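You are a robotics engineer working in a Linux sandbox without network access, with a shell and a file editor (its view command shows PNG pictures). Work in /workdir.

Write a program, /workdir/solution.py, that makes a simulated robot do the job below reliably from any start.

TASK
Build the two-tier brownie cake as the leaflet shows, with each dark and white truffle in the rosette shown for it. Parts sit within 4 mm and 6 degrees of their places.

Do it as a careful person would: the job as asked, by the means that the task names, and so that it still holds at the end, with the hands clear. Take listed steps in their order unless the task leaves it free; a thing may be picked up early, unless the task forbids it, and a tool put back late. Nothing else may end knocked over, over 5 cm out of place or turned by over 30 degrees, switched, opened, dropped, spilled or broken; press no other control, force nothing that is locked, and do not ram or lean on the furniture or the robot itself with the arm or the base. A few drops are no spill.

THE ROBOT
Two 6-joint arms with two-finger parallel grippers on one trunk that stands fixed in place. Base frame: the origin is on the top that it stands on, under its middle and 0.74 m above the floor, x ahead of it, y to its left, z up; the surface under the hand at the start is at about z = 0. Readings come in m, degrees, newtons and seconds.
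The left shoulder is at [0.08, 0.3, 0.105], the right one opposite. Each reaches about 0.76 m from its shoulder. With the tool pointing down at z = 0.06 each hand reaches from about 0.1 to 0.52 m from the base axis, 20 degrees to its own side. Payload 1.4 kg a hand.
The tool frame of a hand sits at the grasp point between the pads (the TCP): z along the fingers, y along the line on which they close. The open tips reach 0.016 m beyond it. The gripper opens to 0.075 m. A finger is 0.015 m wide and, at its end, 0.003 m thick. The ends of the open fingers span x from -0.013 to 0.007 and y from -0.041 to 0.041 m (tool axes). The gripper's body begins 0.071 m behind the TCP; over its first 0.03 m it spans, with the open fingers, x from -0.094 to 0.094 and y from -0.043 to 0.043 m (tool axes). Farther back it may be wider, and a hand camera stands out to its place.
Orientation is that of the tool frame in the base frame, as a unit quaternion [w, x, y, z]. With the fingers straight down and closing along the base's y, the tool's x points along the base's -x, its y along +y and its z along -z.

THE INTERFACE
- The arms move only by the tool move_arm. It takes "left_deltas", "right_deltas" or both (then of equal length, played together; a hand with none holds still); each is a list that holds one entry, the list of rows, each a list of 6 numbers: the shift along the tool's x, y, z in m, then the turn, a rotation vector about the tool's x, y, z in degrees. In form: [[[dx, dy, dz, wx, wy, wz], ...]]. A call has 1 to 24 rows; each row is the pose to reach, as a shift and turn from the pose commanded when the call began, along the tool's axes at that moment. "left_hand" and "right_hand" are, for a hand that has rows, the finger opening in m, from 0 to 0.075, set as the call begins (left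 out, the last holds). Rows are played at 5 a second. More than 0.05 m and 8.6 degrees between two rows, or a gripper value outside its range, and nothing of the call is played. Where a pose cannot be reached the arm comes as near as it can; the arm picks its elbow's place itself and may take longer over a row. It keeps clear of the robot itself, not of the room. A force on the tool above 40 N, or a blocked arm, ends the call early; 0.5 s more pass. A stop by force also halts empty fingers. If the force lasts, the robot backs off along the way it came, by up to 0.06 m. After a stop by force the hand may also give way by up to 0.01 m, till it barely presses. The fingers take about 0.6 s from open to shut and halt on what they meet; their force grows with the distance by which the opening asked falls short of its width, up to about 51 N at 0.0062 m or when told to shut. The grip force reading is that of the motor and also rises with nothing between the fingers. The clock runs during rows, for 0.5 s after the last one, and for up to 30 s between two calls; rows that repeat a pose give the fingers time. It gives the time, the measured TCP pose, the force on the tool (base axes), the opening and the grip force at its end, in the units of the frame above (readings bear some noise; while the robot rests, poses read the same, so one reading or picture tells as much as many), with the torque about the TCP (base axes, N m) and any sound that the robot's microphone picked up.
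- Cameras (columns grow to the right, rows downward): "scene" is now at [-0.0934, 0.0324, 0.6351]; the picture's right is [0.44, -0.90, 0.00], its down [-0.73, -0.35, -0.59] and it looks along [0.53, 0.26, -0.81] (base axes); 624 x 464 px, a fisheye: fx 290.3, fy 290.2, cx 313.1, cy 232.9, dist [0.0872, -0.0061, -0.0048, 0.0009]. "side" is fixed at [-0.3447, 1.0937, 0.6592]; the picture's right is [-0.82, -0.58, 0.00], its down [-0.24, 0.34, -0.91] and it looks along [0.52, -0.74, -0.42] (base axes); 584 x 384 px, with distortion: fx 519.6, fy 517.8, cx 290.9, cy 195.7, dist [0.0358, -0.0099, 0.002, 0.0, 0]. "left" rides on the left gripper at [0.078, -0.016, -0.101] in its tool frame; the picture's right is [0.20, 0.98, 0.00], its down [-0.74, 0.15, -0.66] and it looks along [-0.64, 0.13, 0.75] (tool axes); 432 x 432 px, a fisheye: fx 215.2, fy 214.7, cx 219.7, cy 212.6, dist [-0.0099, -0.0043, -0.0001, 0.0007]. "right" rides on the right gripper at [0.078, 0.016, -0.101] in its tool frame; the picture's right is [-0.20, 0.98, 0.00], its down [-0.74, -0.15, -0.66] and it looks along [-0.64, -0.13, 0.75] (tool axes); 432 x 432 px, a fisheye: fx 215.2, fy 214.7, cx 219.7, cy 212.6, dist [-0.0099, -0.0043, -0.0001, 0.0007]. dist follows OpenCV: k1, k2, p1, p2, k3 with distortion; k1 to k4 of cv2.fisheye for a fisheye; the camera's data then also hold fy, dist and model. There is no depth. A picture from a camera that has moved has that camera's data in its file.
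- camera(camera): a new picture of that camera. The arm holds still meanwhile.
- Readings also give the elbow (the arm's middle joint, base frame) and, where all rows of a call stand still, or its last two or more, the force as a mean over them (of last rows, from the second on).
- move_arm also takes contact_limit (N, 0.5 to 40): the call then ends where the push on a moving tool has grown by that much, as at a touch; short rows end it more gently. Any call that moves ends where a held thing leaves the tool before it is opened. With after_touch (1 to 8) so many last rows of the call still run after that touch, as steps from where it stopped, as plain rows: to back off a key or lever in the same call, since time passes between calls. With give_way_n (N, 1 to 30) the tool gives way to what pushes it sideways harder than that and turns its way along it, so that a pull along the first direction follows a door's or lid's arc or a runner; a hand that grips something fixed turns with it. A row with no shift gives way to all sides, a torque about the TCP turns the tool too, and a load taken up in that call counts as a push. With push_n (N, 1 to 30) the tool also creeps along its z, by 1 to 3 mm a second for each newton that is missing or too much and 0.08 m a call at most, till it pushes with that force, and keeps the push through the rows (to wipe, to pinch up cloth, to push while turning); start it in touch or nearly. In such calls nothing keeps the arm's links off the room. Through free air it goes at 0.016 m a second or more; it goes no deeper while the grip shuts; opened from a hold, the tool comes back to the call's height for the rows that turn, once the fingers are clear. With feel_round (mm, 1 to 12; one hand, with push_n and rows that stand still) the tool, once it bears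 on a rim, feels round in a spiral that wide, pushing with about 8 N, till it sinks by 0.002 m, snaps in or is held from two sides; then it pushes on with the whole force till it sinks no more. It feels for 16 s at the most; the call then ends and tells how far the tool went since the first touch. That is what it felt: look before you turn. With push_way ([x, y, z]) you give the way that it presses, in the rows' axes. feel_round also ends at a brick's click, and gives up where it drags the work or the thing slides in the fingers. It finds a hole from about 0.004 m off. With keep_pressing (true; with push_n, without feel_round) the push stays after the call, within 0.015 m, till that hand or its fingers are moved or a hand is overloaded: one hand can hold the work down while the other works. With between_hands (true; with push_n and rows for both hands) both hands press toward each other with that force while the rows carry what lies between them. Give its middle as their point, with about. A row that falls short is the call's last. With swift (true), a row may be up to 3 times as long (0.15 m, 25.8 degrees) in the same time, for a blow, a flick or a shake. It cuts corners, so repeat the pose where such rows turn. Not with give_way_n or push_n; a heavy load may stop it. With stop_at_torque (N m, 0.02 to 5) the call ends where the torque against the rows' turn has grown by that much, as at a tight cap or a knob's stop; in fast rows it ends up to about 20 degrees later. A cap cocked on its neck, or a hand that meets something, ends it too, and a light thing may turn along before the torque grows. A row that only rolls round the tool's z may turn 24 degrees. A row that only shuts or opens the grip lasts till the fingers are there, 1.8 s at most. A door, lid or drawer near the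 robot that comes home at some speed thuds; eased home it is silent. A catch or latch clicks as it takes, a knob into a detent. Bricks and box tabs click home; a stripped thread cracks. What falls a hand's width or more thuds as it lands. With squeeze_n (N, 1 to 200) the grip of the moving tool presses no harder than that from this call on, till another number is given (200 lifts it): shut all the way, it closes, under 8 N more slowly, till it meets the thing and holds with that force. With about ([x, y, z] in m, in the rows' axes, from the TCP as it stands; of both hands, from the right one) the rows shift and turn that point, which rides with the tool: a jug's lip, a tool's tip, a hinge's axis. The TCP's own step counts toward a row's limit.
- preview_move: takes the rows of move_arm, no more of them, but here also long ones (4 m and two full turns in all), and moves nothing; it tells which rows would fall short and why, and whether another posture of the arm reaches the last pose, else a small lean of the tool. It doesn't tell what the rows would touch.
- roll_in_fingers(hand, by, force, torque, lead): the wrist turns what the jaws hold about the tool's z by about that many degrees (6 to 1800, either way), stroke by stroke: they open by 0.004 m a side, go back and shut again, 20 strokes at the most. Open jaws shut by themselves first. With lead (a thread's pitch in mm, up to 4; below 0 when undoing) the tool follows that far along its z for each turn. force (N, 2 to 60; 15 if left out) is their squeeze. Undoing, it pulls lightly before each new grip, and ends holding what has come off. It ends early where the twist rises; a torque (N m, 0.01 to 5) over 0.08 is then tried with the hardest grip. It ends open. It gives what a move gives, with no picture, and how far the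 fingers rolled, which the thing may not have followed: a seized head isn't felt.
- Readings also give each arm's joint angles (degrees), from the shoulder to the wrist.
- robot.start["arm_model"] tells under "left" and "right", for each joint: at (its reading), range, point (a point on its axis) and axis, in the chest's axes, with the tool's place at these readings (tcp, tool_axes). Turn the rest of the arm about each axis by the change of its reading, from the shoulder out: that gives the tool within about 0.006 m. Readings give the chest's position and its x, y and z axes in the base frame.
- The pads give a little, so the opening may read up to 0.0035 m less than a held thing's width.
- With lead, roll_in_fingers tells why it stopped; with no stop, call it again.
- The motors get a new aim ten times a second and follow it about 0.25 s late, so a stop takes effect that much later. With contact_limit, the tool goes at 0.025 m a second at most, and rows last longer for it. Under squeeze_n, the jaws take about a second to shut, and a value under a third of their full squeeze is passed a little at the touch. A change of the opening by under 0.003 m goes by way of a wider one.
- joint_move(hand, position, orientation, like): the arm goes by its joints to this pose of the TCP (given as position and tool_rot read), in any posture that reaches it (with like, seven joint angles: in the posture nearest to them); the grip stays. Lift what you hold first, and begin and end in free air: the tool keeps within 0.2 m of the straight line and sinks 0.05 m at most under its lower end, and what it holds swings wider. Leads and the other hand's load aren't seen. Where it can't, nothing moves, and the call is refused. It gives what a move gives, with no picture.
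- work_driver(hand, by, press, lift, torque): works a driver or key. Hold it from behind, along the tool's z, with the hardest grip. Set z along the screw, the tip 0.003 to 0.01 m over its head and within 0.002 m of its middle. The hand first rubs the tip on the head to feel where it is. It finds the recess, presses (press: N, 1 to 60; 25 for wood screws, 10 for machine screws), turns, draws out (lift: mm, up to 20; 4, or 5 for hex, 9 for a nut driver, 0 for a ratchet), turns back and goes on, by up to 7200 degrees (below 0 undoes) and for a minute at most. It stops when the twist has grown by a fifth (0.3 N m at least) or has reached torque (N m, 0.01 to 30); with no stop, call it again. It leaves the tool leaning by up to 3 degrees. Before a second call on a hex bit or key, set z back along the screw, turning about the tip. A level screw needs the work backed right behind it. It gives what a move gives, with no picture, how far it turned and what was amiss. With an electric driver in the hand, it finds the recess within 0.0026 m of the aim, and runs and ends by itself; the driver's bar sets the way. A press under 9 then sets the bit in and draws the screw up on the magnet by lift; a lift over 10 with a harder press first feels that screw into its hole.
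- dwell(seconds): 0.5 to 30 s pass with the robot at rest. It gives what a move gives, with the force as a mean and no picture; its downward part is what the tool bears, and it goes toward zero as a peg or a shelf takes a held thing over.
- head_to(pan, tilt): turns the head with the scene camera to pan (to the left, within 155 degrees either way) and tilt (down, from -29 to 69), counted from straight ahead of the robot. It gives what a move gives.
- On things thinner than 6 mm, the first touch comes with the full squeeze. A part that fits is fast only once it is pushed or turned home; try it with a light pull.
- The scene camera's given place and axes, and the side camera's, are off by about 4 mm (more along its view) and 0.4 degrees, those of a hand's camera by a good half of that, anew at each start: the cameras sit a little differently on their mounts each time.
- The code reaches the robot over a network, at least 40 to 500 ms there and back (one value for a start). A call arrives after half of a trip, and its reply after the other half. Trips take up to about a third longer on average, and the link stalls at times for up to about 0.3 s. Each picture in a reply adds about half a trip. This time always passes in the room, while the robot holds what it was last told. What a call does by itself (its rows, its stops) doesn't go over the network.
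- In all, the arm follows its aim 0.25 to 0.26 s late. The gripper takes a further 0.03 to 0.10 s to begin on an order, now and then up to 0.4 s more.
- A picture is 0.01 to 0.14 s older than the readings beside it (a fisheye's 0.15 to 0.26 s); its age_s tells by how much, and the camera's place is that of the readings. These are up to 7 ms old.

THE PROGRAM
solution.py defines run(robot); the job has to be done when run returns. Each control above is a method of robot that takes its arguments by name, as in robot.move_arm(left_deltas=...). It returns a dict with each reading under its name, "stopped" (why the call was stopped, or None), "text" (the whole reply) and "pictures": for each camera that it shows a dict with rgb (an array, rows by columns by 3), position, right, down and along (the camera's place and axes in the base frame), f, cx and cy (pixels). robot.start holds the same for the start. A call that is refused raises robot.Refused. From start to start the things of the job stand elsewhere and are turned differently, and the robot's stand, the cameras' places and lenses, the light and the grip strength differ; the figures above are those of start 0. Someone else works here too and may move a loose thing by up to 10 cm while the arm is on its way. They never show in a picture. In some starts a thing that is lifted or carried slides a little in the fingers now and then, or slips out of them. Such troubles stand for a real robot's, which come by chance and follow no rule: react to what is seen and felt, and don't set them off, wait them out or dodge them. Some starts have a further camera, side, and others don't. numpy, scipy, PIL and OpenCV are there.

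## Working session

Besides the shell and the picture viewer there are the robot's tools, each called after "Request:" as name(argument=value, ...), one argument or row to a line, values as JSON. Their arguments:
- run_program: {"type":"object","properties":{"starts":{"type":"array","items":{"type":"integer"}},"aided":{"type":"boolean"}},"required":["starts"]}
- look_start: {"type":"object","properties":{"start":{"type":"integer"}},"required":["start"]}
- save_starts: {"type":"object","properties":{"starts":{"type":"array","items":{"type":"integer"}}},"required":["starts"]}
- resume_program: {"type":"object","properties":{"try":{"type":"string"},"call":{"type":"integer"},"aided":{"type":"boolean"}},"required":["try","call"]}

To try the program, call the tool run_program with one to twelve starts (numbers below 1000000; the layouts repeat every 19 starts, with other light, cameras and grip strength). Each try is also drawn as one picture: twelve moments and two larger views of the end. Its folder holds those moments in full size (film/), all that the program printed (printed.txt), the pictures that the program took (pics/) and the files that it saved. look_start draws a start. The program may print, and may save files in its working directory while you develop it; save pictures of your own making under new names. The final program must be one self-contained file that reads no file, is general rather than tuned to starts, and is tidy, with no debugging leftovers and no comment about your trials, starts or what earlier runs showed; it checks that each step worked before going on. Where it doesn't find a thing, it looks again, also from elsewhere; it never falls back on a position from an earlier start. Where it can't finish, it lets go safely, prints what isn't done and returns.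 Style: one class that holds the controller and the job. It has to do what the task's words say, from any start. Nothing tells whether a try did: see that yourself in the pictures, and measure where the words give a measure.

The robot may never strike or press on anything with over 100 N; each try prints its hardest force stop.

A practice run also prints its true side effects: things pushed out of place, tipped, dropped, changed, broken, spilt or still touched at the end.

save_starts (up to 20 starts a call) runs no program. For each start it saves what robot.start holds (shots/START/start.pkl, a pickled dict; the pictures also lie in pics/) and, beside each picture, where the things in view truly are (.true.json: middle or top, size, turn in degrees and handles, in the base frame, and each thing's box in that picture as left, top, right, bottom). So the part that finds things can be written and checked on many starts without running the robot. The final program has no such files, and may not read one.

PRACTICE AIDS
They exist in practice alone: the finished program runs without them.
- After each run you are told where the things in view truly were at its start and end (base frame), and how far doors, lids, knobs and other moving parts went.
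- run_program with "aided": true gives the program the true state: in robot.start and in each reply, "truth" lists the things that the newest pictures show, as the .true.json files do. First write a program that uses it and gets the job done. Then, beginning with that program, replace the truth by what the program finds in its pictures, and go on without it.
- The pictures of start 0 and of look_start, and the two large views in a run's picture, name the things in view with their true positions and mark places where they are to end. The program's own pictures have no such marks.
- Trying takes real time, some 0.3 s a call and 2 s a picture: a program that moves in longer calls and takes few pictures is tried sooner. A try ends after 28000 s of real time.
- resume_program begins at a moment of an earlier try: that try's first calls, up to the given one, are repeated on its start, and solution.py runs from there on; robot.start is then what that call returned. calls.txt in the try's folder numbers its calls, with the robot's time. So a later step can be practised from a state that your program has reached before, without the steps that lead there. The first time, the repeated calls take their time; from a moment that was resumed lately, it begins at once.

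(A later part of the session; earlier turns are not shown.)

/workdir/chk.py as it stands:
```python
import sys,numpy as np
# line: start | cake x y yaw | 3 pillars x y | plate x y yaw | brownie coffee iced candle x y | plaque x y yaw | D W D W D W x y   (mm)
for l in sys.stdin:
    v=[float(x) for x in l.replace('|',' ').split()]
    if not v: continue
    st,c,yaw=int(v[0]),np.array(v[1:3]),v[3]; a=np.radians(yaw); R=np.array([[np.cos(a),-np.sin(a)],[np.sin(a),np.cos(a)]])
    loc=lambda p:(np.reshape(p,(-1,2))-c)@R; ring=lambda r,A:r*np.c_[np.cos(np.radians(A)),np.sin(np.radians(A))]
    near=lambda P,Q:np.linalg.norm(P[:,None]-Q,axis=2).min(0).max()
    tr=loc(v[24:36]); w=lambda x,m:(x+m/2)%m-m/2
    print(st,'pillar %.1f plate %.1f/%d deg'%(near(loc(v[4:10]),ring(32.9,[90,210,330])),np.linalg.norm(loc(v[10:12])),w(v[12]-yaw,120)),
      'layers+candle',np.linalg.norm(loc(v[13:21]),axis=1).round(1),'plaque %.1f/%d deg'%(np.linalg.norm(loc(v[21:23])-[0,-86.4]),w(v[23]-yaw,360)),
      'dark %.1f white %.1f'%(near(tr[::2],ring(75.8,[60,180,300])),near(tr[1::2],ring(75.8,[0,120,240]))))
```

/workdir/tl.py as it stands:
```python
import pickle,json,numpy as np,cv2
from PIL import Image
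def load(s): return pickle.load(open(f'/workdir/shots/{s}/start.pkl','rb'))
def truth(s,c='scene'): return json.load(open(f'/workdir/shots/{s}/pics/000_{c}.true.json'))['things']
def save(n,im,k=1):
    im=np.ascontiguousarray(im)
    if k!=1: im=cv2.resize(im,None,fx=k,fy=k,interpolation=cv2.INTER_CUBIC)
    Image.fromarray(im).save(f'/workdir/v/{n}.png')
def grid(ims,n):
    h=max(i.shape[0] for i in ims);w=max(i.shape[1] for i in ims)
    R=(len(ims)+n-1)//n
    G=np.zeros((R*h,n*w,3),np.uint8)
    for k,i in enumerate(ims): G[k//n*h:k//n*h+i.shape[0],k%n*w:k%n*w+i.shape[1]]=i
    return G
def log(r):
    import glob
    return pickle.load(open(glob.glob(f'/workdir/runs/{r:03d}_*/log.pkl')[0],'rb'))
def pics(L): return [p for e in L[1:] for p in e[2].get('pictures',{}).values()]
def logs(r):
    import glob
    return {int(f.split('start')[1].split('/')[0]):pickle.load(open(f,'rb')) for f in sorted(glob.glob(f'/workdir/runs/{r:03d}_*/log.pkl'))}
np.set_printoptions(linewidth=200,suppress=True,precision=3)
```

Request:
run_program(
  starts=[124,125,126,127,128,129,130,131,132,133,134,135],
)

```text
start 124: the program ran to its end; ended at 1112 s after 524 calls; force stops 0; side effects: none; picture: runs/028_start124/film.png
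truly, at the start (base frame, m): glazed brownie cake middle [0.323, 0.147, 0.031], turned -86.0 degrees; cake pillar middle [0.46, 0.46, 0.052], turned -90.0 degrees; cake pillar middle [0.46, 0.415, 0.052], turned -90.0 degrees; cake pillar middle [0.46, 0.37, 0.052], turned -90.0 degrees; tier plate middle [0.193, 0.367, 0.031], turned -25.0 degrees; brownie layer middle [0.348, 0.374, 0.01], turned 82.0 degrees; coffee sponge layer middle [0.478, -0.086, 0.01], turned 97.0 degrees; iced top layer middle [0.18, -0.132, 0.013], turned 153.0 degrees; pink candle middle [0.385, -0.195, 0.039], turned -90.0 degrees; chocolate plaque middle [0.385, -0.244, 0.022], turned -90.0 degrees; dark truffle middle [0.514, -0.151, 0.011], turned -4.0 degrees; white truffle middle [0.454, -0.307, 0.011], turned -13.0 degrees; dark truffle middle [0.3, -0.15, 0.011], turned 124.0 degrees; white truffle middle [0.23, -0.245, 0.011], turned -74.0 degrees; dark truffle middle [0.33, -0.082, 0.011], turned 105.0 degrees; white truffle middle [0.323, -0.272, 0.011], turned -153.0 degrees
truly, at the end (base frame, m): glazed brownie cake middle [0.323, 0.147, 0.031], turned -86.0 degrees; cake pillar middle [0.356, 0.15, 0.064], turned -177.0 degrees; cake pillar middle [0.305, 0.175, 0.064], turned -177.0 degrees; cake pillar middle [0.309, 0.118, 0.064], turned -147.0 degrees; tier plate middle [0.324, 0.147, 0.133], turned -86.0 degrees; brownie layer middle [0.323, 0.147, 0.126], turned 41.0 degrees; coffee sponge layer middle [0.323, 0.147, 0.146], turned 114.0 degrees; iced top layer middle [0.324, 0.147, 0.169], turned -157.0 degrees; pink candle middle [0.324, 0.147, 0.199], turned -57.0 degrees; chocolate plaque middle [0.236, 0.141, 0.07], turned -85.0 degrees; dark truffle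 middle [0.261, 0.104, 0.063], turned 4.0 degrees; white truffle middle [0.255, 0.181, 0.063], turned 24.0 degrees; dark truffle middle [0.318, 0.223, 0.063], turned 157.0 degrees; white truffle middle [0.386, 0.19, 0.063], turned 19.0 degrees; dark truffle middle [0.391, 0.115, 0.063], turned 138.0 degrees; white truffle middle [0.329, 0.071, 0.063], turned -57.0 degrees
The pillar has slid in the fingers; allowing for that.
Looking again, as the white truffle is not where it was.
The plaque did not go down; lifting it to try again.

start 125: the program ran to its end; ended at 964 s after 484 calls; force stops 0; side effects: none; picture: runs/028_start125/film.png
truly, at the start (base frame, m): glazed brownie cake middle [0.334, 0.135, 0.031], turned -91.0 degrees; cake pillar middle [0.46, 0.46, 0.052], turned -90.0 degrees; cake pillar middle [0.46, 0.415, 0.052], turned -90.0 degrees; cake pillar middle [0.46, 0.37, 0.052], turned -90.0 degrees; tier plate middle [0.328, 0.347, 0.031], turned 39.0 degrees; brownie layer middle [0.181, 0.368, 0.01], turned 112.0 degrees; coffee sponge layer middle [0.299, -0.111, 0.01], turned -105.0 degrees; iced top layer middle [0.509, 0.084, 0.013], turned 103.0 degrees; pink candle middle [0.385, -0.195, 0.039], turned -90.0 degrees; chocolate plaque middle [0.385, -0.244, 0.022], turned -90.0 degrees; dark truffle middle [0.45, -0.022, 0.011], turned -156.0 degrees; white truffle middle [0.428, -0.357, 0.011], turned -11.0 degrees; dark truffle middle [0.59, -0.06, 0.011], turned 141.0 degrees; white truffle middle [0.246, -0.33, 0.011], turned 98.0 degrees; dark truffle middle [0.435, -0.122, 0.011], turned -21.0 degrees; white truffle middle [0.251, -0.229, 0.011], turned -19.0 degrees
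truly, at the end (base frame, m): glazed brownie cake middle [0.334, 0.135, 0.031], turned -91.0 degrees; cake pillar middle [0.367, 0.134, 0.064], turned 178.0 degrees; cake pillar middle [0.318, 0.164, 0.064], turned -165.0 degrees; cake pillar middle [0.317, 0.107, 0.064], turned -136.0 degrees; tier plate middle [0.334, 0.136, 0.133], turned 29.0 degrees; brownie layer middle [0.334, 0.136, 0.126], turned 18.0 degrees; coffee sponge layer middle [0.334, 0.136, 0.146], turned -80.0 degrees; iced top layer middle [0.334, 0.136, 0.169], turned 118.0 degrees; pink candle middle [0.334, 0.136, 0.199], turned -61.0 degrees; chocolate plaque middle [0.247, 0.138, 0.07], turned -91.0 degrees; dark truffle middle [0.398, 0.096, 0.063], turned -129.0 degrees; white truffle middle [0.4, 0.173, 0.063], turned 45.0 degrees; dark truffle middle [0.268, 0.1, 0.063], turned 169.0 degrees; white truffle middle [0.27, 0.176, 0.063], turned 116.0 degrees; dark truffle middle [0.337, 0.211, 0.063], turned -9.0 degrees; white truffle middle [0.333, 0.059, 0.063], turned 55.0 degrees
The plaque did not go down; lifting it to try again.

start 126: the program ran to its end; ended at 917 s after 483 calls; force stops 0; side effects: none; picture: runs/028_start126/film.png
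truly, at the start (base frame, m): glazed brownie cake middle [0.288, 0.103, 0.031], turned -91.0 degrees; cake pillar middle [0.41, 0.41, 0.052], turned -90.0 degrees; cake pillar middle [0.41, 0.365, 0.052], turned -90.0 degrees; cake pillar middle [0.41, 0.32, 0.052], turned -90.0 degrees; tier plate middle [0.533, 0.393, 0.031], turned 82.0 degrees; brownie layer middle [0.221, 0.334, 0.01], turned -99.0 degrees; coffee sponge layer middle [0.223, -0.079, 0.01], turned -166.0 degrees; iced top layer middle [0.34, -0.122, 0.013], turned 73.0 degrees; pink candle middle [0.335, -0.245, 0.039], turned -90.0 degrees; chocolate plaque middle [0.335, -0.294, 0.022], turned -90.0 degrees; dark truffle middle [0.255, -0.161, 0.011], turned 85.0 degrees; white truffle middle [0.249, -0.256, 0.011], turned -166.0 degrees; dark truffle middle [0.255, -0.317, 0.011], turned -56.0 degrees; white truffle middle [0.411, -0.255, 0.011], turned 38.0 degrees; dark truffle middle [0.46, -0.208, 0.011], turned -154.0 degrees; white truffle middle [0.349, -0.052, 0.011], turned -166.0 degrees
truly, at the end (base frame, m): glazed brownie cake middle [0.288, 0.103, 0.031], turned -91.0 degrees; cake pillar middle [0.321, 0.103, 0.064], turned 179.0 degrees; cake pillar middle [0.272, 0.132, 0.064], turned 178.0 degrees; cake pillar middle [0.271, 0.075, 0.064], turned -135.0 degrees; tier plate middle [0.287, 0.103, 0.133], turned 30.0 degrees; brownie layer middle [0.287, 0.104, 0.126], turned -167.0 degrees; coffee sponge layer middle [0.287, 0.104, 0.146], turned -151.0 degrees; iced top layer middle [0.287, 0.104, 0.169], turned 68.0 degrees; pink candle middle [0.288, 0.105, 0.199], turned -47.0 degrees; chocolate plaque middle [0.201, 0.106, 0.07], turned -91.0 degrees; dark truffle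 middle [0.353, 0.065, 0.063], turned 104.0 degrees; white truffle middle [0.222, 0.142, 0.063], turned -92.0 degrees; dark truffle middle [0.221, 0.066, 0.063], turned 3.0 degrees; white truffle middle [0.354, 0.141, 0.063], turned 144.0 degrees; dark truffle middle [0.289, 0.18, 0.063], turned -76.0 degrees; white truffle middle [0.286, 0.028, 0.063], turned -137.0 degrees
The dark truffle did not go down; lifting it to try again.
Looking again, as the white truffle is not where it was.
Looking again, as the brownie layer is not where it was.
The coffee sponge layer has slid in the fingers; allowing for that.
The iced top layer has slid in the fingers; allowing for that.

start 127: the program ran to its end; ended at 912 s after 484 calls; force stops 0; side effects: none; picture: runs/028_start127/film.png
truly, at the start (base frame, m): glazed brownie cake middle [0.33, 0.15, 0.031], turned -90.0 degrees; cake pillar middle [0.46, 0.46, 0.052], turned -90.0 degrees; cake pillar middle [0.46, 0.415, 0.052], turned -90.0 degrees; cake pillar middle [0.46, 0.37, 0.052], turned -90.0 degrees; tier plate middle [0.344, 0.39, 0.031], turned 121.0 degrees; brownie layer middle [0.441, 0.577, 0.01], turned -176.0 degrees; coffee sponge layer middle [0.115, -0.008, 0.01], turned -55.0 degrees; iced top layer middle [0.375, -0.355, 0.013], turned -103.0 degrees; pink candle middle [0.385, -0.195, 0.039], turned -90.0 degrees; chocolate plaque middle [0.385, -0.244, 0.022], turned -90.0 degrees; dark truffle middle [0.479, 0.078, 0.011], turned 88.0 degrees; white truffle middle [0.136, 0.157, 0.011], turned 94.0 degrees; dark truffle middle [0.239, -0.253, 0.011], turned -81.0 degrees; white truffle middle [0.418, -0.046, 0.011], turned 162.0 degrees; dark truffle middle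 [0.465, -0.165, 0.011], turned 97.0 degrees; white truffle middle [0.271, -0.093, 0.011], turned 121.0 degrees
truly, at the end (base frame, m): glazed brownie cake middle [0.33, 0.15, 0.031], turned -90.0 degrees; cake pillar middle [0.363, 0.15, 0.064], turned 179.0 degrees; cake pillar middle [0.314, 0.179, 0.064], turned 180.0 degrees; cake pillar middle [0.314, 0.121, 0.064], turned -135.0 degrees; tier plate middle [0.33, 0.15, 0.133], turned 31.0 degrees; brownie layer middle [0.329, 0.151, 0.126], turned 124.0 degrees; coffee sponge layer middle [0.33, 0.151, 0.146], turned 93.0 degrees; iced top layer middle [0.33, 0.15, 0.169], turned -25.0 degrees; pink candle middle [0.331, 0.151, 0.199], turned -60.0 degrees; chocolate plaque middle [0.243, 0.147, 0.07], turned -90.0 degrees; dark truffle middle [0.395, 0.112, 0.063], turned 58.0 degrees; white truffle middle [0.33, 0.074, 0.063], turned 95.0 degrees; dark truffle middle [0.265, 0.113, 0.063], turned 10.0 degrees; white truffle middle [0.264, 0.188, 0.063], turned -174.0 degrees; dark truffle middle [0.33, 0.226, 0.063], turned 110.0 degrees; white truffle middle [0.395, 0.188, 0.063], turned -178.0 degrees

start 128: the program ran to its end; ended at 914 s after 468 calls; force stops 0; side effects: none; picture: runs/028_start128/film.png
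truly, at the start (base frame, m): glazed brownie cake middle [0.261, 0.144, 0.031], turned -77.0 degrees; cake pillar middle [0.46, 0.46, 0.052], turned -90.0 degrees; cake pillar middle [0.46, 0.415, 0.052], turned -90.0 degrees; cake pillar middle [0.46, 0.37, 0.052], turned -90.0 degrees; tier plate middle [0.268, 0.411, 0.031], turned 99.0 degrees; brownie layer middle [0.55, 0.398, 0.01], turned 89.0 degrees; coffee sponge layer middle [0.267, -0.082, 0.01], turned 78.0 degrees; iced top layer middle [0.489, -0.019, 0.013], turned -158.0 degrees; pink candle middle [0.385, -0.195, 0.039], turned -90.0 degrees; chocolate plaque middle [0.385, -0.244, 0.022], turned -90.0 degrees; dark truffle middle [0.335, -0.185, 0.011], turned -93.0 degrees; white truffle middle [0.273, -0.179, 0.011], turned 32.0 degrees; dark truffle middle [0.286, -0.301, 0.011], turned -77.0 degrees; white truffle middle [0.541, -0.204, 0.011], turned -66.0 degrees; dark truffle middle [0.464, -0.148, 0.011], turned -145.0 degrees; white truffle middle [0.448, 0.142, 0.011], turned 7.0 degrees
truly, at the end (base frame, m): glazed brownie cake middle [0.261, 0.144, 0.031], turned -77.0 degrees; cake pillar middle [0.293, 0.151, 0.064], turned 178.0 degrees; cake pillar middle [0.238, 0.168, 0.064], turned 178.0 degrees; cake pillar middle [0.251, 0.112, 0.064], turned -152.0 degrees; tier plate middle [0.261, 0.144, 0.133], turned 43.0 degrees; brownie layer middle [0.26, 0.144, 0.126], turned 42.0 degrees; coffee sponge layer middle [0.26, 0.144, 0.146], turned 103.0 degrees; iced top layer middle [0.26, 0.143, 0.169], turned -161.0 degrees; pink candle middle [0.261, 0.143, 0.199], turned -63.0 degrees; chocolate plaque middle [0.177, 0.124, 0.07], turned -78.0 degrees; dark truffle middle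 [0.245, 0.218, 0.063], turned -66.0 degrees; white truffle middle [0.318, 0.195, 0.063], turned 58.0 degrees; dark truffle middle [0.334, 0.12, 0.063], turned -4.0 degrees; white truffle middle [0.188, 0.166, 0.063], turned -8.0 degrees; dark truffle middle [0.205, 0.092, 0.063], turned -131.0 degrees; white truffle middle [0.277, 0.07, 0.063], turned -11.0 degrees

start 129: the program ran to its end; ended at 1253 s after 511 calls; force stops 0; side effects: none; picture: runs/028_start129/film.png
truly, at the start (base frame, m): glazed brownie cake middle [0.276, 0.156, 0.031], turned 93.0 degrees; cake pillar middle [0.46, 0.46, 0.052], turned -90.0 degrees; cake pillar middle [0.46, 0.415, 0.052], turned -90.0 degrees; cake pillar middle [0.46, 0.37, 0.052], turned -90.0 degrees; tier plate middle [0.284, 0.372, 0.031], turned -13.0 degrees; brownie layer middle [0.345, 0.541, 0.01], turned 10.0 degrees; coffee sponge layer middle [0.158, -0.18, 0.01], turned -2.0 degrees; iced top layer middle [0.548, -0.263, 0.013], turned -162.0 degrees; pink candle middle [0.385, -0.195, 0.039], turned -90.0 degrees; chocolate plaque middle [0.385, -0.244, 0.022], turned -90.0 degrees; dark truffle middle [0.215, -0.023, 0.011], turned -132.0 degrees; white truffle middle [0.287, -0.061, 0.011], turned -115.0 degrees; dark truffle middle [0.446, -0.182, 0.011], turned -9.0 degrees; white truffle middle [0.262, -0.116, 0.011], turned -175.0 degrees; dark truffle middle [0.403, -0.076, 0.011], turned 129.0 degrees; white truffle middle [0.434, -0.022, 0.011], turned -19.0 degrees
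truly, at the end (base frame, m): glazed brownie cake middle [0.276, 0.156, 0.031], turned 93.0 degrees; cake pillar middle [0.244, 0.154, 0.064], turned 168.0 degrees; cake pillar middle [0.294, 0.128, 0.064], turned -175.0 degrees; cake pillar middle [0.292, 0.185, 0.064], turned -132.0 degrees; tier plate middle [0.276, 0.156, 0.133], turned -27.0 degrees; brownie layer middle [0.276, 0.155, 0.126], turned -62.0 degrees; coffee sponge layer middle [0.276, 0.155, 0.146], turned 90.0 degrees; iced top layer middle [0.276, 0.156, 0.169], turned -100.0 degrees; pink candle middle [0.276, 0.156, 0.199], turned -44.0 degrees; chocolate plaque middle [0.363, 0.16, 0.07], turned 93.0 degrees; dark truffle middle [0.208, 0.191, 0.063], turned -116.0 degrees; white truffle middle [0.273, 0.233, 0.063], turned -116.0 degrees; dark truffle middle [0.28, 0.079, 0.063], turned 39.0 degrees; white truffle middle [0.213, 0.116, 0.063], turned -150.0 degrees; dark truffle middle [0.341, 0.197, 0.063], turned 160.0 degrees; white truffle middle [0.345, 0.122, 0.063], turned -20.0 degrees
The pillar has slid in the fingers; allowing for that.
The white truffle has slid in the fingers; allowing for that.

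start 130: the program ran to its end; ended at 897 s after 460 calls; force stops 0; side effects: none; picture: runs/028_start130/film.png
truly, at the start (base frame, m): glazed brownie cake middle [0.299, 0.051, 0.031], turned -90.0 degrees; cake pillar middle [0.46, 0.36, 0.052], turned -90.0 degrees; cake pillar middle [0.46, 0.315, 0.052], turned -90.0 degrees; cake pillar middle [0.46, 0.27, 0.052], turned -90.0 degrees; tier plate middle [0.282, 0.318, 0.031], turned 11.0 degrees; brownie layer middle [0.229, 0.482, 0.01], turned 6.0 degrees; coffee sponge layer middle [0.532, -0.311, 0.01], turned -95.0 degrees; iced top layer middle [0.312, -0.156, 0.013], turned 73.0 degrees; pink candle middle [0.385, -0.295, 0.039], turned -90.0 degrees; chocolate plaque middle [0.385, -0.344, 0.022], turned -90.0 degrees; dark truffle middle [0.386, -0.153, 0.011], turned 76.0 degrees; white truffle middle [0.312, -0.486, 0.011], turned 81.0 degrees; dark truffle middle [0.057, -0.115, 0.011], turned 10.0 degrees; white truffle middle [0.13, -0.059, 0.011], turned 70.0 degrees; dark truffle middle [0.185, -0.275, 0.011], turned -58.0 degrees; white truffle middle [0.44, -0.123, 0.011], turned 167.0 degrees
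truly, at the end (base frame, m): glazed brownie cake middle [0.299, 0.051, 0.031], turned -90.0 degrees; cake pillar middle [0.332, 0.052, 0.064], turned 165.0 degrees; cake pillar middle [0.282, 0.023, 0.064], turned -135.0 degrees; cake pillar middle [0.282, 0.08, 0.064], turned -75.0 degrees; tier plate middle [0.299, 0.051, 0.133], turned -90.0 degrees; brownie layer middle [0.298, 0.051, 0.126], turned -82.0 degrees; coffee sponge layer middle [0.298, 0.051, 0.146], turned -55.0 degrees; iced top layer middle [0.3, 0.051, 0.169], turned 105.0 degrees; pink candle middle [0.3, 0.052, 0.199], turned -32.0 degrees; chocolate plaque middle [0.212, 0.051, 0.07], turned -90.0 degrees; dark truffle middle [0.299, 0.127, 0.063], turned 106.0 degrees; white truffle middle [0.365, 0.089, 0.063], turned -176.0 degrees; white truffle middle [0.298, -0.024, 0.063], turned 87.0 degrees; dark truffle middle [0.234, 0.013, 0.063], turned 76.0 degrees; white truffle middle [0.234, 0.09, 0.063], turned -165.0 degrees; leaflet middle [0.627, 0.102, 0.133], turned -80.0 degrees

start 131: the program ran to its end; ended at 1066 s after 502 calls; force stops 0; side effects: none; picture: runs/028_start131/film.png
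truly, at the start (base frame, m): glazed brownie cake middle [0.354, 0.107, 0.031], turned 102.0 degrees; cake pillar middle [0.46, 0.46, 0.052], turned -90.0 degrees; cake pillar middle [0.46, 0.415, 0.052], turned -90.0 degrees; cake pillar middle [0.46, 0.37, 0.052], turned -90.0 degrees; tier plate middle [0.233, 0.344, 0.031], turned 35.0 degrees; brownie layer middle [0.351, 0.519, 0.01], turned 72.0 degrees; coffee sponge layer middle [0.169, -0.135, 0.01], turned 141.0 degrees; iced top layer middle [0.295, -0.115, 0.013], turned -26.0 degrees; pink candle middle [0.385, -0.195, 0.039], turned -90.0 degrees; chocolate plaque middle [0.385, -0.244, 0.022], turned -90.0 degrees; dark truffle middle [0.42, -0.088, 0.011], turned -15.0 degrees; white truffle middle [0.304, -0.282, 0.011], turned 153.0 degrees; dark truffle middle [0.46, -0.152, 0.011], turned -128.0 degrees; white truffle middle [0.501, -0.087, 0.011], turned -73.0 degrees; dark truffle middle [0.175, 0.021, 0.011], turned 152.0 degrees; white truffle middle [0.49, -0.275, 0.011], turned -129.0 degrees
truly, at the end (base frame, m): glazed brownie cake middle [0.354, 0.107, 0.031], turned 102.0 degrees; cake pillar middle [0.321, 0.1, 0.064], turned 176.0 degrees; cake pillar middle [0.376, 0.083, 0.064], turned 177.0 degrees; cake pillar middle [0.364, 0.139, 0.064], turned -123.0 degrees; tier plate middle [0.353, 0.108, 0.133], turned -17.0 degrees; brownie layer middle [0.353, 0.108, 0.126], turned 11.0 degrees; coffee sponge layer middle [0.353, 0.108, 0.146], turned -176.0 degrees; iced top layer middle [0.354, 0.107, 0.169], turned 4.0 degrees; pink candle middle [0.354, 0.108, 0.199], turned -48.0 degrees; chocolate plaque middle [0.438, 0.125, 0.07], turned 102.0 degrees; dark truffle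 middle [0.369, 0.032, 0.063], turned 26.0 degrees; white truffle middle [0.297, 0.056, 0.063], turned -153.0 degrees; dark truffle middle [0.411, 0.158, 0.063], turned -143.0 degrees; white truffle middle [0.339, 0.181, 0.063], turned -75.0 degrees; dark truffle middle [0.281, 0.131, 0.063], turned 178.0 degrees; white truffle middle [0.427, 0.085, 0.063], turned -72.0 degrees
Looking again, as the white truffle is not where it was.

start 132: the program ran to its end; ended at 926 s after 471 calls; force stops 0; side effects: none; picture: runs/028_start132/film.png
truly, at the start (base frame, m): glazed brownie cake middle [0.333, 0.049, 0.031], turned -89.0 degrees; cake pillar middle [0.46, 0.36, 0.052], turned -90.0 degrees; cake pillar middle [0.46, 0.315, 0.052], turned -90.0 degrees; cake pillar middle [0.46, 0.27, 0.052], turned -90.0 degrees; tier plate middle [0.565, 0.406, 0.031], turned 108.0 degrees; brownie layer middle [0.258, 0.238, 0.01], turned 140.0 degrees; coffee sponge layer middle [0.44, -0.144, 0.01], turned 137.0 degrees; iced top layer middle [0.563, -0.242, 0.013], turned 56.0 degrees; pink candle middle [0.385, -0.295, 0.039], turned -90.0 degrees; chocolate plaque middle [0.385, -0.344, 0.022], turned -90.0 degrees; dark truffle middle [0.295, -0.105, 0.011], turned 89.0 degrees; white truffle middle [0.249, -0.33, 0.011], turned 149.0 degrees; dark truffle middle [0.169, 0.031, 0.011], turned -4.0 degrees; white truffle middle [0.298, -0.363, 0.011], turned -61.0 degrees; dark truffle middle [0.222, -0.118, 0.011], turned 93.0 degrees; white truffle middle [0.253, -0.184, 0.011], turned 167.0 degrees
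truly, at the end (base frame, m): glazed brownie cake middle [0.333, 0.049, 0.031], turned -89.0 degrees; cake pillar middle [0.366, 0.049, 0.064], turned 166.0 degrees; cake pillar middle [0.316, 0.077, 0.064], turned -134.0 degrees; cake pillar middle [0.317, 0.02, 0.064], turned -133.0 degrees; tier plate middle [0.333, 0.049, 0.133], turned 31.0 degrees; brownie layer middle [0.333, 0.05, 0.126], turned 79.0 degrees; coffee sponge layer middle [0.333, 0.049, 0.146], turned 166.0 degrees; iced top layer middle [0.333, 0.049, 0.169], turned 100.0 degrees; pink candle middle [0.334, 0.05, 0.199], turned -44.0 degrees; chocolate plaque middle [0.247, 0.047, 0.07], turned -89.0 degrees; dark truffle middle [0.267, 0.01, 0.063], turned 52.0 degrees; white truffle middle [0.333, -0.027, 0.063], turned 148.0 degrees; dark truffle middle [0.4, 0.012, 0.063], turned 13.0 degrees; white truffle middle [0.267, 0.086, 0.063], turned 14.0 degrees; dark truffle middle [0.332, 0.125, 0.063], turned 169.0 degrees; white truffle middle [0.399, 0.088, 0.063], turned -172.0 degrees

start 133: the program ran to its end; ended at 1044 s after 477 calls; force stops 0; side effects: none; picture: runs/028_start133/film.png
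truly, at the start (base frame, m): glazed brownie cake middle [0.278, 0.141, 0.031], turned -98.0 degrees; cake pillar middle [0.46, 0.46, 0.052], turned -90.0 degrees; cake pillar middle [0.46, 0.415, 0.052], turned -90.0 degrees; cake pillar middle [0.46, 0.37, 0.052], turned -90.0 degrees; tier plate middle [0.352, 0.395, 0.031], turned -60.0 degrees; brownie layer middle [0.222, 0.36, 0.01], turned -162.0 degrees; coffee sponge layer middle [0.491, -0.322, 0.01], turned -63.0 degrees; iced top layer middle [0.316, -0.224, 0.013], turned -119.0 degrees; pink candle middle [0.385, -0.195, 0.039], turned -90.0 degrees; chocolate plaque middle [0.385, -0.244, 0.022], turned -90.0 degrees; dark truffle middle [0.323, -0.133, 0.011], turned 53.0 degrees; white truffle middle [0.438, -0.174, 0.011], turned 134.0 degrees; dark truffle middle [0.397, -0.024, 0.011], turned -97.0 degrees; white truffle middle [0.533, -0.089, 0.011], turned -69.0 degrees; dark truffle middle [0.255, -0.026, 0.011], turned -95.0 degrees; white truffle middle [0.108, -0.089, 0.011], turned 138.0 degrees
truly, at the end (base frame, m): glazed brownie cake middle [0.278, 0.141, 0.031], turned -98.0 degrees; cake pillar middle [0.311, 0.136, 0.064], turned -172.0 degrees; cake pillar middle [0.266, 0.172, 0.064], turned -173.0 degrees; cake pillar middle [0.258, 0.115, 0.064], turned -143.0 degrees; tier plate middle [0.278, 0.141, 0.133], turned -98.0 degrees; brownie layer middle [0.277, 0.141, 0.126], turned 112.0 degrees; coffee sponge layer middle [0.278, 0.14, 0.146], turned 1.0 degrees; iced top layer middle [0.278, 0.14, 0.169], turned -56.0 degrees; pink candle middle [0.279, 0.14, 0.199], turned -67.0 degrees; chocolate plaque middle [0.193, 0.152, 0.07], turned -98.0 degrees; dark truffle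 middle [0.208, 0.112, 0.063], turned 92.0 degrees; white truffle middle [0.219, 0.187, 0.063], turned -175.0 degrees; dark truffle middle [0.289, 0.216, 0.063], turned -30.0 degrees; white truffle middle [0.348, 0.17, 0.063], turned -12.0 degrees; dark truffle middle [0.338, 0.094, 0.063], turned -73.0 degrees; white truffle middle [0.267, 0.066, 0.063], turned 175.0 degrees
The iced top layer did not go down; lifting it to try again.

start 134: the program ran to its end; ended at 994 s after 499 calls; force stops 0; side effects: none; picture: runs/028_start134/film.png
truly, at the start (base frame, m): glazed brownie cake middle [0.319, 0.134, 0.031], turned -87.0 degrees; cake pillar middle [0.46, 0.46, 0.052], turned -90.0 degrees; cake pillar middle [0.46, 0.415, 0.052], turned -90.0 degrees; cake pillar middle [0.46, 0.37, 0.052], turned -90.0 degrees; tier plate middle [0.269, 0.354, 0.031], turned 94.0 degrees; brownie layer middle [0.269, 0.474, 0.01], turned 25.0 degrees; coffee sponge layer middle [0.5, 0.089, 0.01], turned -106.0 degrees; iced top layer middle [0.227, -0.312, 0.013], turned -119.0 degrees; pink candle middle [0.385, -0.195, 0.039], turned -90.0 degrees; chocolate plaque middle [0.385, -0.244, 0.022], turned -90.0 degrees; dark truffle middle [0.344, -0.088, 0.011], turned -60.0 degrees; white truffle middle [0.119, 0.035, 0.011], turned 129.0 degrees; dark truffle middle [0.132, -0.172, 0.011], turned -57.0 degrees; white truffle middle [0.167, -0.066, 0.011], turned 26.0 degrees; dark truffle middle [0.465, -0.318, 0.011], turned -2.0 degrees; white truffle middle [0.495, -0.02, 0.011], turned 97.0 degrees
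truly, at the end (base frame, m): glazed brownie cake middle [0.319, 0.134, 0.031], turned -87.0 degrees; cake pillar middle [0.352, 0.135, 0.064], turned -178.0 degrees; cake pillar middle [0.301, 0.162, 0.064], turned -178.0 degrees; cake pillar middle [0.304, 0.104, 0.064], turned -148.0 degrees; tier plate middle [0.318, 0.133, 0.133], turned 32.0 degrees; brownie layer middle [0.318, 0.134, 0.126], turned -43.0 degrees; coffee sponge layer middle [0.318, 0.134, 0.146], turned -75.0 degrees; iced top layer middle [0.318, 0.133, 0.169], turned -27.0 degrees; pink candle middle [0.318, 0.133, 0.199], turned -41.0 degrees; chocolate plaque middle [0.232, 0.13, 0.07], turned -88.0 degrees; white truffle middle [0.382, 0.174, 0.063], turned 143.0 degrees; dark truffle middle [0.316, 0.209, 0.063], turned 34.0 degrees; white truffle middle [0.321, 0.058, 0.063], turned 56.0 degrees; dark truffle middle [0.255, 0.092, 0.063], turned 17.0 degrees; white truffle middle [0.252, 0.168, 0.063], turned 133.0 degrees; leaflet middle [0.659, 0.15, 0.133], turned -90.0 degrees
The pillar did not go down; lifting it to try again.

start 135: the program ran to its end; ended at 921 s after 497 calls; force stops 0; side effects: none; picture: runs/028_start135/film.png
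truly, at the start (base frame, m): glazed brownie cake middle [0.286, 0.344, 0.031], turned -115.0 degrees; cake pillar middle [0.46, 0.66, 0.052], turned -90.0 degrees; cake pillar middle [0.46, 0.615, 0.052], turned -90.0 degrees; cake pillar middle [0.46, 0.57, 0.052], turned -90.0 degrees; tier plate middle [0.084, 0.583, 0.031], turned 173.0 degrees; brownie layer middle [0.313, 0.76, 0.01], turned -20.0 degrees; coffee sponge layer middle [0.602, 0.067, 0.01], turned 82.0 degrees; iced top layer middle [0.249, 0.123, 0.013], turned -53.0 degrees; pink candle middle [0.385, 0.005, 0.039], turned -90.0 degrees; chocolate plaque middle [0.385, -0.044, 0.022], turned -90.0 degrees; dark truffle middle [0.507, 0.335, 0.011], turned -69.0 degrees; white truffle middle [0.314, -0.077, 0.011], turned 115.0 degrees; dark truffle middle [0.482, 0.155, 0.011], turned -109.0 degrees; white truffle middle [0.287, -0.021, 0.011], turned -3.0 degrees; dark truffle middle [0.107, 0.055, 0.011], turned 28.0 degrees; white truffle middle [0.369, 0.149, 0.011], turned 151.0 degrees
truly, at the end (base frame, m): glazed brownie cake middle [0.355, 0.31, 0.031], turned -114.0 degrees; cake pillar middle [0.328, 0.291, 0.064], turned -130.0 degrees; cake pillar middle [0.352, 0.343, 0.064], turned -154.0 degrees; cake pillar middle [0.385, 0.297, 0.064], turned -160.0 degrees; tier plate middle [0.355, 0.31, 0.133], turned 126.0 degrees; brownie layer middle [0.354, 0.311, 0.126], turned -89.0 degrees; coffee sponge layer middle [0.355, 0.31, 0.146], turned 117.0 degrees; iced top layer middle [0.355, 0.311, 0.169], turned -17.0 degrees; pink candle middle [0.355, 0.31, 0.199], turned -55.0 degrees; chocolate plaque middle [0.277, 0.348, 0.07], turned -114.0 degrees; dark truffle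 middle [0.385, 0.38, 0.063], turned -49.0 degrees; white truffle middle [0.31, 0.372, 0.063], turned 146.0 degrees; dark truffle middle [0.398, 0.249, 0.063], turned -88.0 degrees; white truffle middle [0.43, 0.317, 0.063], turned 60.0 degrees; dark truffle middle [0.28, 0.302, 0.063], turned 157.0 degrees; white truffle middle [0.322, 0.241, 0.063], turned 138.0 degrees
```

```bash
cd /workdir && python chk.py <<'EOF'
124 323 147 -86 356 150 305 175 309 118 324 147 -86 323 147 323 147 324 147 324 147 236 141 -85 261 104 255 181 318 223 386 190 391 115 329 71
125 334 135 -91 367 134 318 164 317 107 334 136 29 334 136 334 136 334 136 334 136 247 138 -91 398 96 400 173 268 100 270 176 337 211 333 59
126 288 103 -91 321 103 272 132 271 75 287 103 30 287 104 287 104 287 104 288 105 201 106 -91 353 65 222 142 221 66 354 141 289 180 286 28
127 330 150 -90 363 150 314 179 314 121 330 150 31 329 151 330 151 330 150 331 151 243 147 -90 395 112 330 74 265 113 264 188 330 226 395 188
128 261 144 -77 293 151 238 168 251 112 261 144 43 260 144 260 144 260 143 261 143 177 124 -78 245 218 318 195 334 120 188 166 205 92 277 70
129 276 156 93 244 154 294 128 292 185 276 156 -27 276 155 276 155 276 156 276 156 363 160 93 208 191 273 233 280 79 213 116 341 197 345 122
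130 299 51 -90 332 52 282 23 282 80 299 51 -90 298 51 298 51 300 51 300 52 212 51 -90 299 127 365 89 999 999 298 -24 234 13 234 90
131 354 107 102 321 100 376 83 364 139 353 108 -17 353 108 353 108 354 107 354 108 438 125 102 369 32 297 56 411 158 339 181 281 131 427 85
132 333 49 -89 366 49 316 77 317 20 333 49 31 333 50 333 49 333 49 334 50 247 47 -89 267 10 333 -27 400 12 267 86 332 125 399 88
133 278 141 -98 311 136 266 172 258 115 278 141 -98 277 141 278 140 278 140 279 140 193 152 -98 208 112 219 187 289 216 348 170 338 94 267 66
134 319 134 -87 352 135 301 162 304 104 318 133 32 318 134 318 134 318 133 318 133 232 130 -88 999 999 382 174 316 209 321 58 255 92 252 168
135 355 310 -114 328 291 352 343 385 297 355 310 126 354 311 355 310 355 311 355 310 277 348 -114 385 380 310 372 398 249 430 317 280 302 322 241
EOF
ls runs/028_start130 runs/028_start130/film; ls runs/028_start130/pics | tail -4; head -3 runs/028_start130/calls.txt; cat runs/028_start135/printed.txt; grep -il "stopped\|thud" runs/028_*/calls.txt
```

```text
124 pillar 0.8 plate 1.0/0 deg layers+candle [0. 0. 1. 1.] plaque 0.8/1 deg dark 1.2 white 0.8
125 pillar 0.4 plate 1.0/0 deg layers+candle [1. 1. 1. 1.] plaque 1.6/0 deg dark 1.8 white 2.2
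126 pillar 0.6 plate 1.0/1 deg layers+candle [1.4 1.4 1.4 2. ] plaque 1.6/0 deg dark 1.3 white 1.3
127 pillar 0.7 plate 0.0/1 deg layers+candle [1.4 1.  0.  1.4] plaque 3.1/0 deg dark 1.1 white 0.7
128 pillar 0.7 plate 0.0/0 deg layers+candle [1.  1.  1.4 1. ] plaque 0.6/-1 deg dark 1.9 white 1.7
129 pillar 1.1 plate 0.0/0 deg layers+candle [1. 1. 0. 0.] plaque 0.9/0 deg dark 1.5 white 1.6
130 pillar 1.0 plate 0.0/0 deg layers+candle [1.  1.  1.  1.4] plaque 0.6/0 deg dark 130.6 white 1.3
131 pillar 0.8 plate 1.4/1 deg layers+candle [1.4 1.4 0.  1. ] plaque 0.5/0 deg dark 1.1 white 1.7
132 pillar 0.6 plate 0.0/0 deg layers+candle [1.  0.  0.  1.4] plaque 0.6/0 deg dark 1.0 white 1.3
133 pillar 0.6 plate 0.0/0 deg layers+candle [1.  1.  1.  1.4] plaque 1.2/0 deg dark 0.7 white 1.0
134 pillar 0.7 plate 1.4/-1 deg layers+candle [1.  1.  1.4 1.4] plaque 0.9/-1 deg dark 130.2 white 2.0
135 pillar 0.5 plate 0.0/0 deg layers+candle [1.4 0.  1.  0. ] plaque 3.0/0 deg dark 1.6 white 2.2
runs/028_start130:
calls.txt
film
film.png
pics
printed.txt
solution.py

runs/028_start130/film:
00_0s.png
01_34s.png
02_62s.png
03_100s.png
04_156s.png
05_219s.png
06_277s.png
07_386s.png
08_540s.png
09_710s.png
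10_787s.png
11_897s.png
500_right.json
500_right.png
509_right.json
509_right.png
1 1.3 s head_to
2 2.1 s joint_move
3 3.1 s move_arm
```

View /workdir/runs/028_start135/film.png

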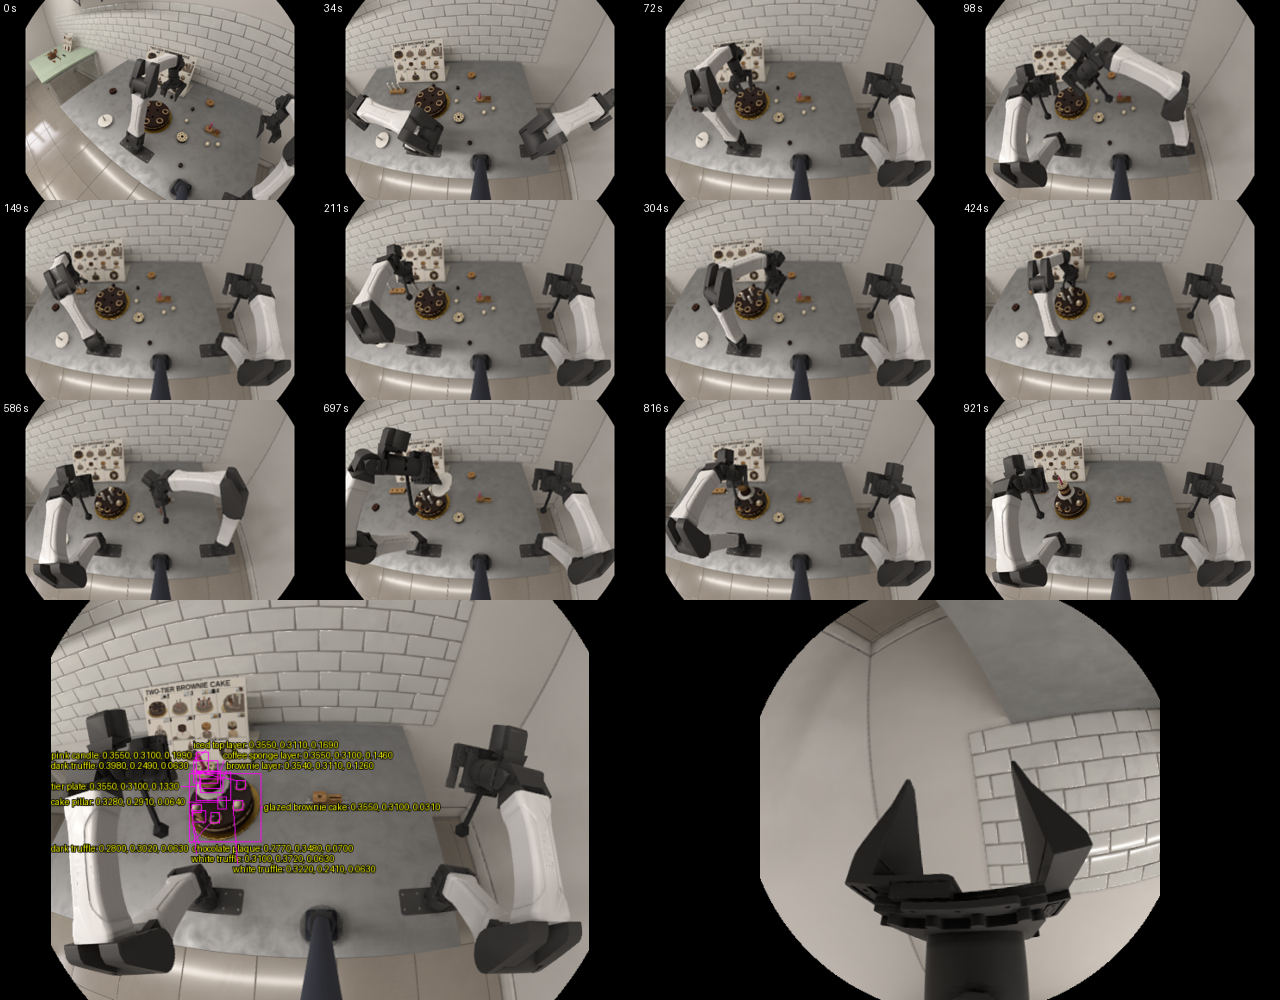

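```bash
cd /workdir && head -14 runs/028_start135/calls.txt; ls runs/028_start135/pics/*.png | head -6; python - <<'EOF'
import glob,cv2,numpy as np
def rd(f,h=400):
    im=cv2.imread(f); im=cv2.resize(im,(int(im.shape[1]*h/im.shape[0]),h)); cv2.putText(im,f[9:].replace('pics/',''),(4,14),0,.5,(0,255,255),1); return im
P=sorted(glob.glob('runs/028_start135/pics/*.png'))
a=[rd(f,330) for f in P if 'scene' in f][:3]
rows=[np.hstack(a)]
b=[]
for s in (130,134):
    Q=sorted(glob.glob(f'runs/028_start{s}/pics/*.png')); print(s,[q.split('/')[-1] for q in Q[-22:]])
EOF
```

```text
1 1.4 s head_to
2 2.2 s joint_move
3 3.2 s move_arm
4 4.0 s joint_move
5 5.0 s move_arm
6 10.4 s move_arm
7 13.3 s move_arm
8 18.8 s move_arm
9 21.8 s move_arm
10 21.8 s camera
11 28.5 s move_arm
12 33.9 s move_arm
13 34.0 s camera
14 40.4 s move_arm
runs/028_start135/pics/000_left.png
runs/028_start135/pics/000_right.png
runs/028_start135/pics/000_scene.png
runs/028_start135/pics/000_side.png
runs/028_start135/pics/012_scene.png
runs/028_start135/pics/017_scene.png
130 ['385_left.png', '393_left.png', '397_left.png', '399_left.png', '408_left.png', '410_left.png', '425_left.png', '431_right.png', '433_right.png', '441_right.png', '443_right.png', '456_right.png', '460_right.png', '462_right.png', '472_right.png', '474_right.png', '484_right.png', '487_right.png', '489_right.png', '497_right.png', '500_right.png', '509_right.png']
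134 ['420_left.png', '428_left.png', '430_left.png', '443_left.png', '447_left.png', '449_left.png', '457_left.png', '459_left.png', '469_left.png', '473_right.png', '475_right.png', '483_right.png', '498_left.png', '500_left.png', '509_left.png', '511_left.png', '519_left.png', '523_right.png', '525_right.png', '534_right.png', '536_right.png', '551_right.png']
```

```bash
cd /workdir && python - <<'EOF'
import glob,cv2,numpy as np
def rd(f,h=400,flip=False):
    im=cv2.imread(f); im=im[::-1,::-1].copy() if flip else im
    im=cv2.resize(im,(int(im.shape[1]*h/im.shape[0]),h)); cv2.putText(im,f[9:].replace('pics/',''),(4,14),0,.5,(0,255,255),1); return im
a=np.hstack([rd(f'runs/028_start135/pics/{n}.png',330) for n in('000_scene','000_side','012_scene')])
b=np.hstack([rd(f'runs/028_start{n}.png',360,True) for n in('130/pics/443_right','130/pics/509_right','134/pics/509_left','134/pics/551_right')])
w=max(a.shape[1],b.shape[1]); pad=lambda x:np.pad(x,((0,0),(0,w-x.shape[1]),(0,0)))
cv2.imwrite('v/final_check.png',np.vstack([pad(a),pad(b)]))
EOF
```

```text
(no output)
```

View /workdir/v/final_check.png

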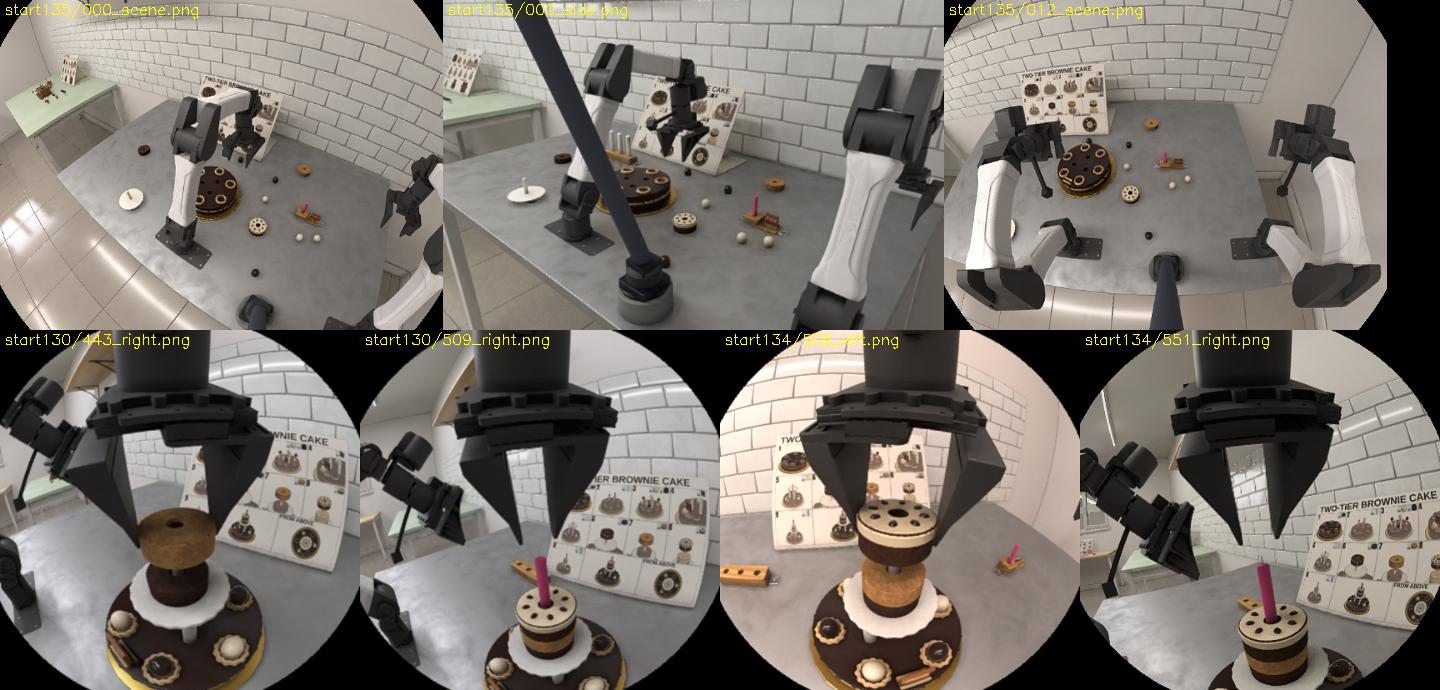

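Request:
save_starts(
  starts=[135],
)

```text
shots/135: start.pkl, pics/000_scene.true.json, pics/000_right.true.json, pics/000_left.true.json, pics/000_side.true.json
```

```bash
cd /workdir && for f in runs/02[1367]_*/said.txt; do awk -v f=${f:5:12} '/=== plaque/{p=1; a=$4" "$6} p&&/ (seat|BLOCKED) /{s=$0; sub(/.*s\] /,"",s)} p&&/CHECK plaque/{c=$0; sub(/.*CHECK plaque/,"",c); print f,a,s,substr(c,1,200); p=0}' $f; done | sed -E 's/ +/ /g; s/\[ /[/g; s/ \]/]/g'; grep -n "def load" -A3 tl.py
```

```text
021_start101 plaque pitch seat [0.4 -1. -0.9] [0.1 -1.3 -0.9 -0.8 0.8 1.1] s0.87 h0.59 
021_start102 plaque pitch seat [-0.8 1.1 -0.3] [0.1 -0.5 -0.5 0.6 0.3 0.2] s0.88 h0.60 
021_start103 plaque pitch seat [0.7 -0. -1.2] [0.6 -0.7 -0.5 0.1 -0.2 0.1] s0.86 h0.59 
021_start104 plaque pitch seat [-0.7 0.4 -0.5] [-0.6 -0.5 -0.2 0.4 -0. -0.8] s0.76 h0.59 
021_start105 plaque pitch seat [-0.6 0.6 -2.1] [0.1 -0.4 -0.5 -0.1 1. 0.7] s0.84 h0.60 
021_start106 plaque pitch seat [0.3 0.5 0.7] [0.5 -0.4 -0.4 -0.4 -0.2 0.8] s0.87 h0.59 
021_start107 plaque pitch seat [-0.9 -0.8 -1.8] [0.3 -1.1 -0.8 -0.5 -0.2 0.5] s0.80 h0.60 
021_start108 plaque pitch seat [-0.9 -0.6 -0.2] [-0.2 -1.6 -0.8 0.6 0.2 -0.1] s0.89 h0.59 
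021_start109 plaque pitch seat [0.6 0.6 -0.3] [0.1 -0.8 -0.4 0.3 1.4 -0.8] s0.69 h0.59 
023_start112 plaque pitch seat [1.3 -1.3 -0.6] [1. -0.2 0.3 0.2 -1.4 -0.7] s0.89 h0.59 
023_start113 plaque pitch seat [0.1 0.9 -0.2] [-0.3 -0.6 -0.5 0.1 0.6 -0.5] s0.81 h0.58 
023_start114 plaque pitch seat [0.1 0.5 0.1] [1.7 -1. 0.1 1.5 -2.2 1.6] s0.72 h0.58 
023_start115 plaque pitch seat [-0.1 0.8 -0.3] [-0.6 -0.5 -0.4 -0.8 0.3 0.1] s0.84 h0.58 
023_start116 plaque pitch seat [-0.5 0. 1.1] [-0.4 -0.1 -0.1 0.3 0.4 -0.4] s0.74 h0.59 
023_start117 plaque pitch seat [-0.1 0.4 -1.2] [-0.3 -0. -0. 0.2 0.3 -0.2] s0.97 h0.61 
023_start118 plaque pitch seat [0.1 0.1 0.8] [-0.3 -0.6 -0.5 -0.5 0.5 -0.3] s0.87 h0.60 
023_start119 plaque pitch seat [0.8 0.3 1.5] [0.2 0.7 0.1 0.4 0.5 0.2] s0.90 h0.59 
023_start120 plaque pitch seat [0.5 0.4 -0.4] [-0. 0.3 -0.1 -0.6 1.5 -0.8] s0.90 h0.60 
023_start121 plaque pitch seat [0.2 0.2 -0.5] [0.6 0.2 0.1 0.1 -0.3 -0.5] s0.93 h0.61 
023_start122 plaque pitch seat [1. 0.3 1.6] [0.8 -0.2 -0.1 0.7 -1. -1.4] s0.77 h0.59 
023_start123 plaque pitch seat [0.1 -1.1 -0.5] [-2.7 -0.4 -0.3 0.7 -2.2 -1.2] s0.96 h0.41 
026_start106 plaque pitch seat [0. 1.5 -2.2] [2.2 -2.5 -1. 0.4 -0.4 1.8] s0.40 h0.59 TRUE [138. -382. -47.] tilt 0 yaw -90.0
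026_start106 plaque pitch seat [0.9 3.3 1.5] [0.1 1.8 1.8 -0.5 -0.2 -0.3] s0.96 h0.64 TRUE [1. 4. -1.] tilt 0 yaw -91.0
026_start111 plaque pitch seat [0.1 -0.2 -7.8] [1.3 -2.1 -0.9 1.6 -1. -1.] s0.54 h0.59 TRUE [190. -399. -59.] tilt 121 yaw -90.0
027_start106 plaque pitch [2.4 -2.4 -1.1 1.7 2.9 1.5] s0.44 h0.59 False TRUE [137. -382. -48.] tilt 0 yaw -91.0
027_start106 plaque pitch seat [0.6 -0.5 1.3] [-0.2 0.8 0.2 -0.4 0.7 -0.1] s0.87 h0.60 True TRUE [-0. -1. 1.] tilt 0 yaw -92.0
027_start111 plaque pitch [1. -2.1 -0.5 1.8 0.9 -1.7] s0.83 h0.60 False TRUE [173. -399. -48.] tilt 0 yaw -89.0
027_start111 plaque pitch seat [-0.2 -0. -0.1] [-0.1 0.3 -0.3 -1.7 0.2 -0.2] s0.86 h0.61 True TRUE [-0. -5. -0.] tilt 0 yaw -90.0
3:def load(s): return pickle.load(open(f'/workdir/shots/{s}/start.pkl','rb'))
4-def truth(s,c='scene'): return json.load(open(f'/workdir/shots/{s}/pics/000_{c}.true.json'))['things']
5-def save(n,im,k=1):
6-    im=np.ascontiguousarray(im)
```

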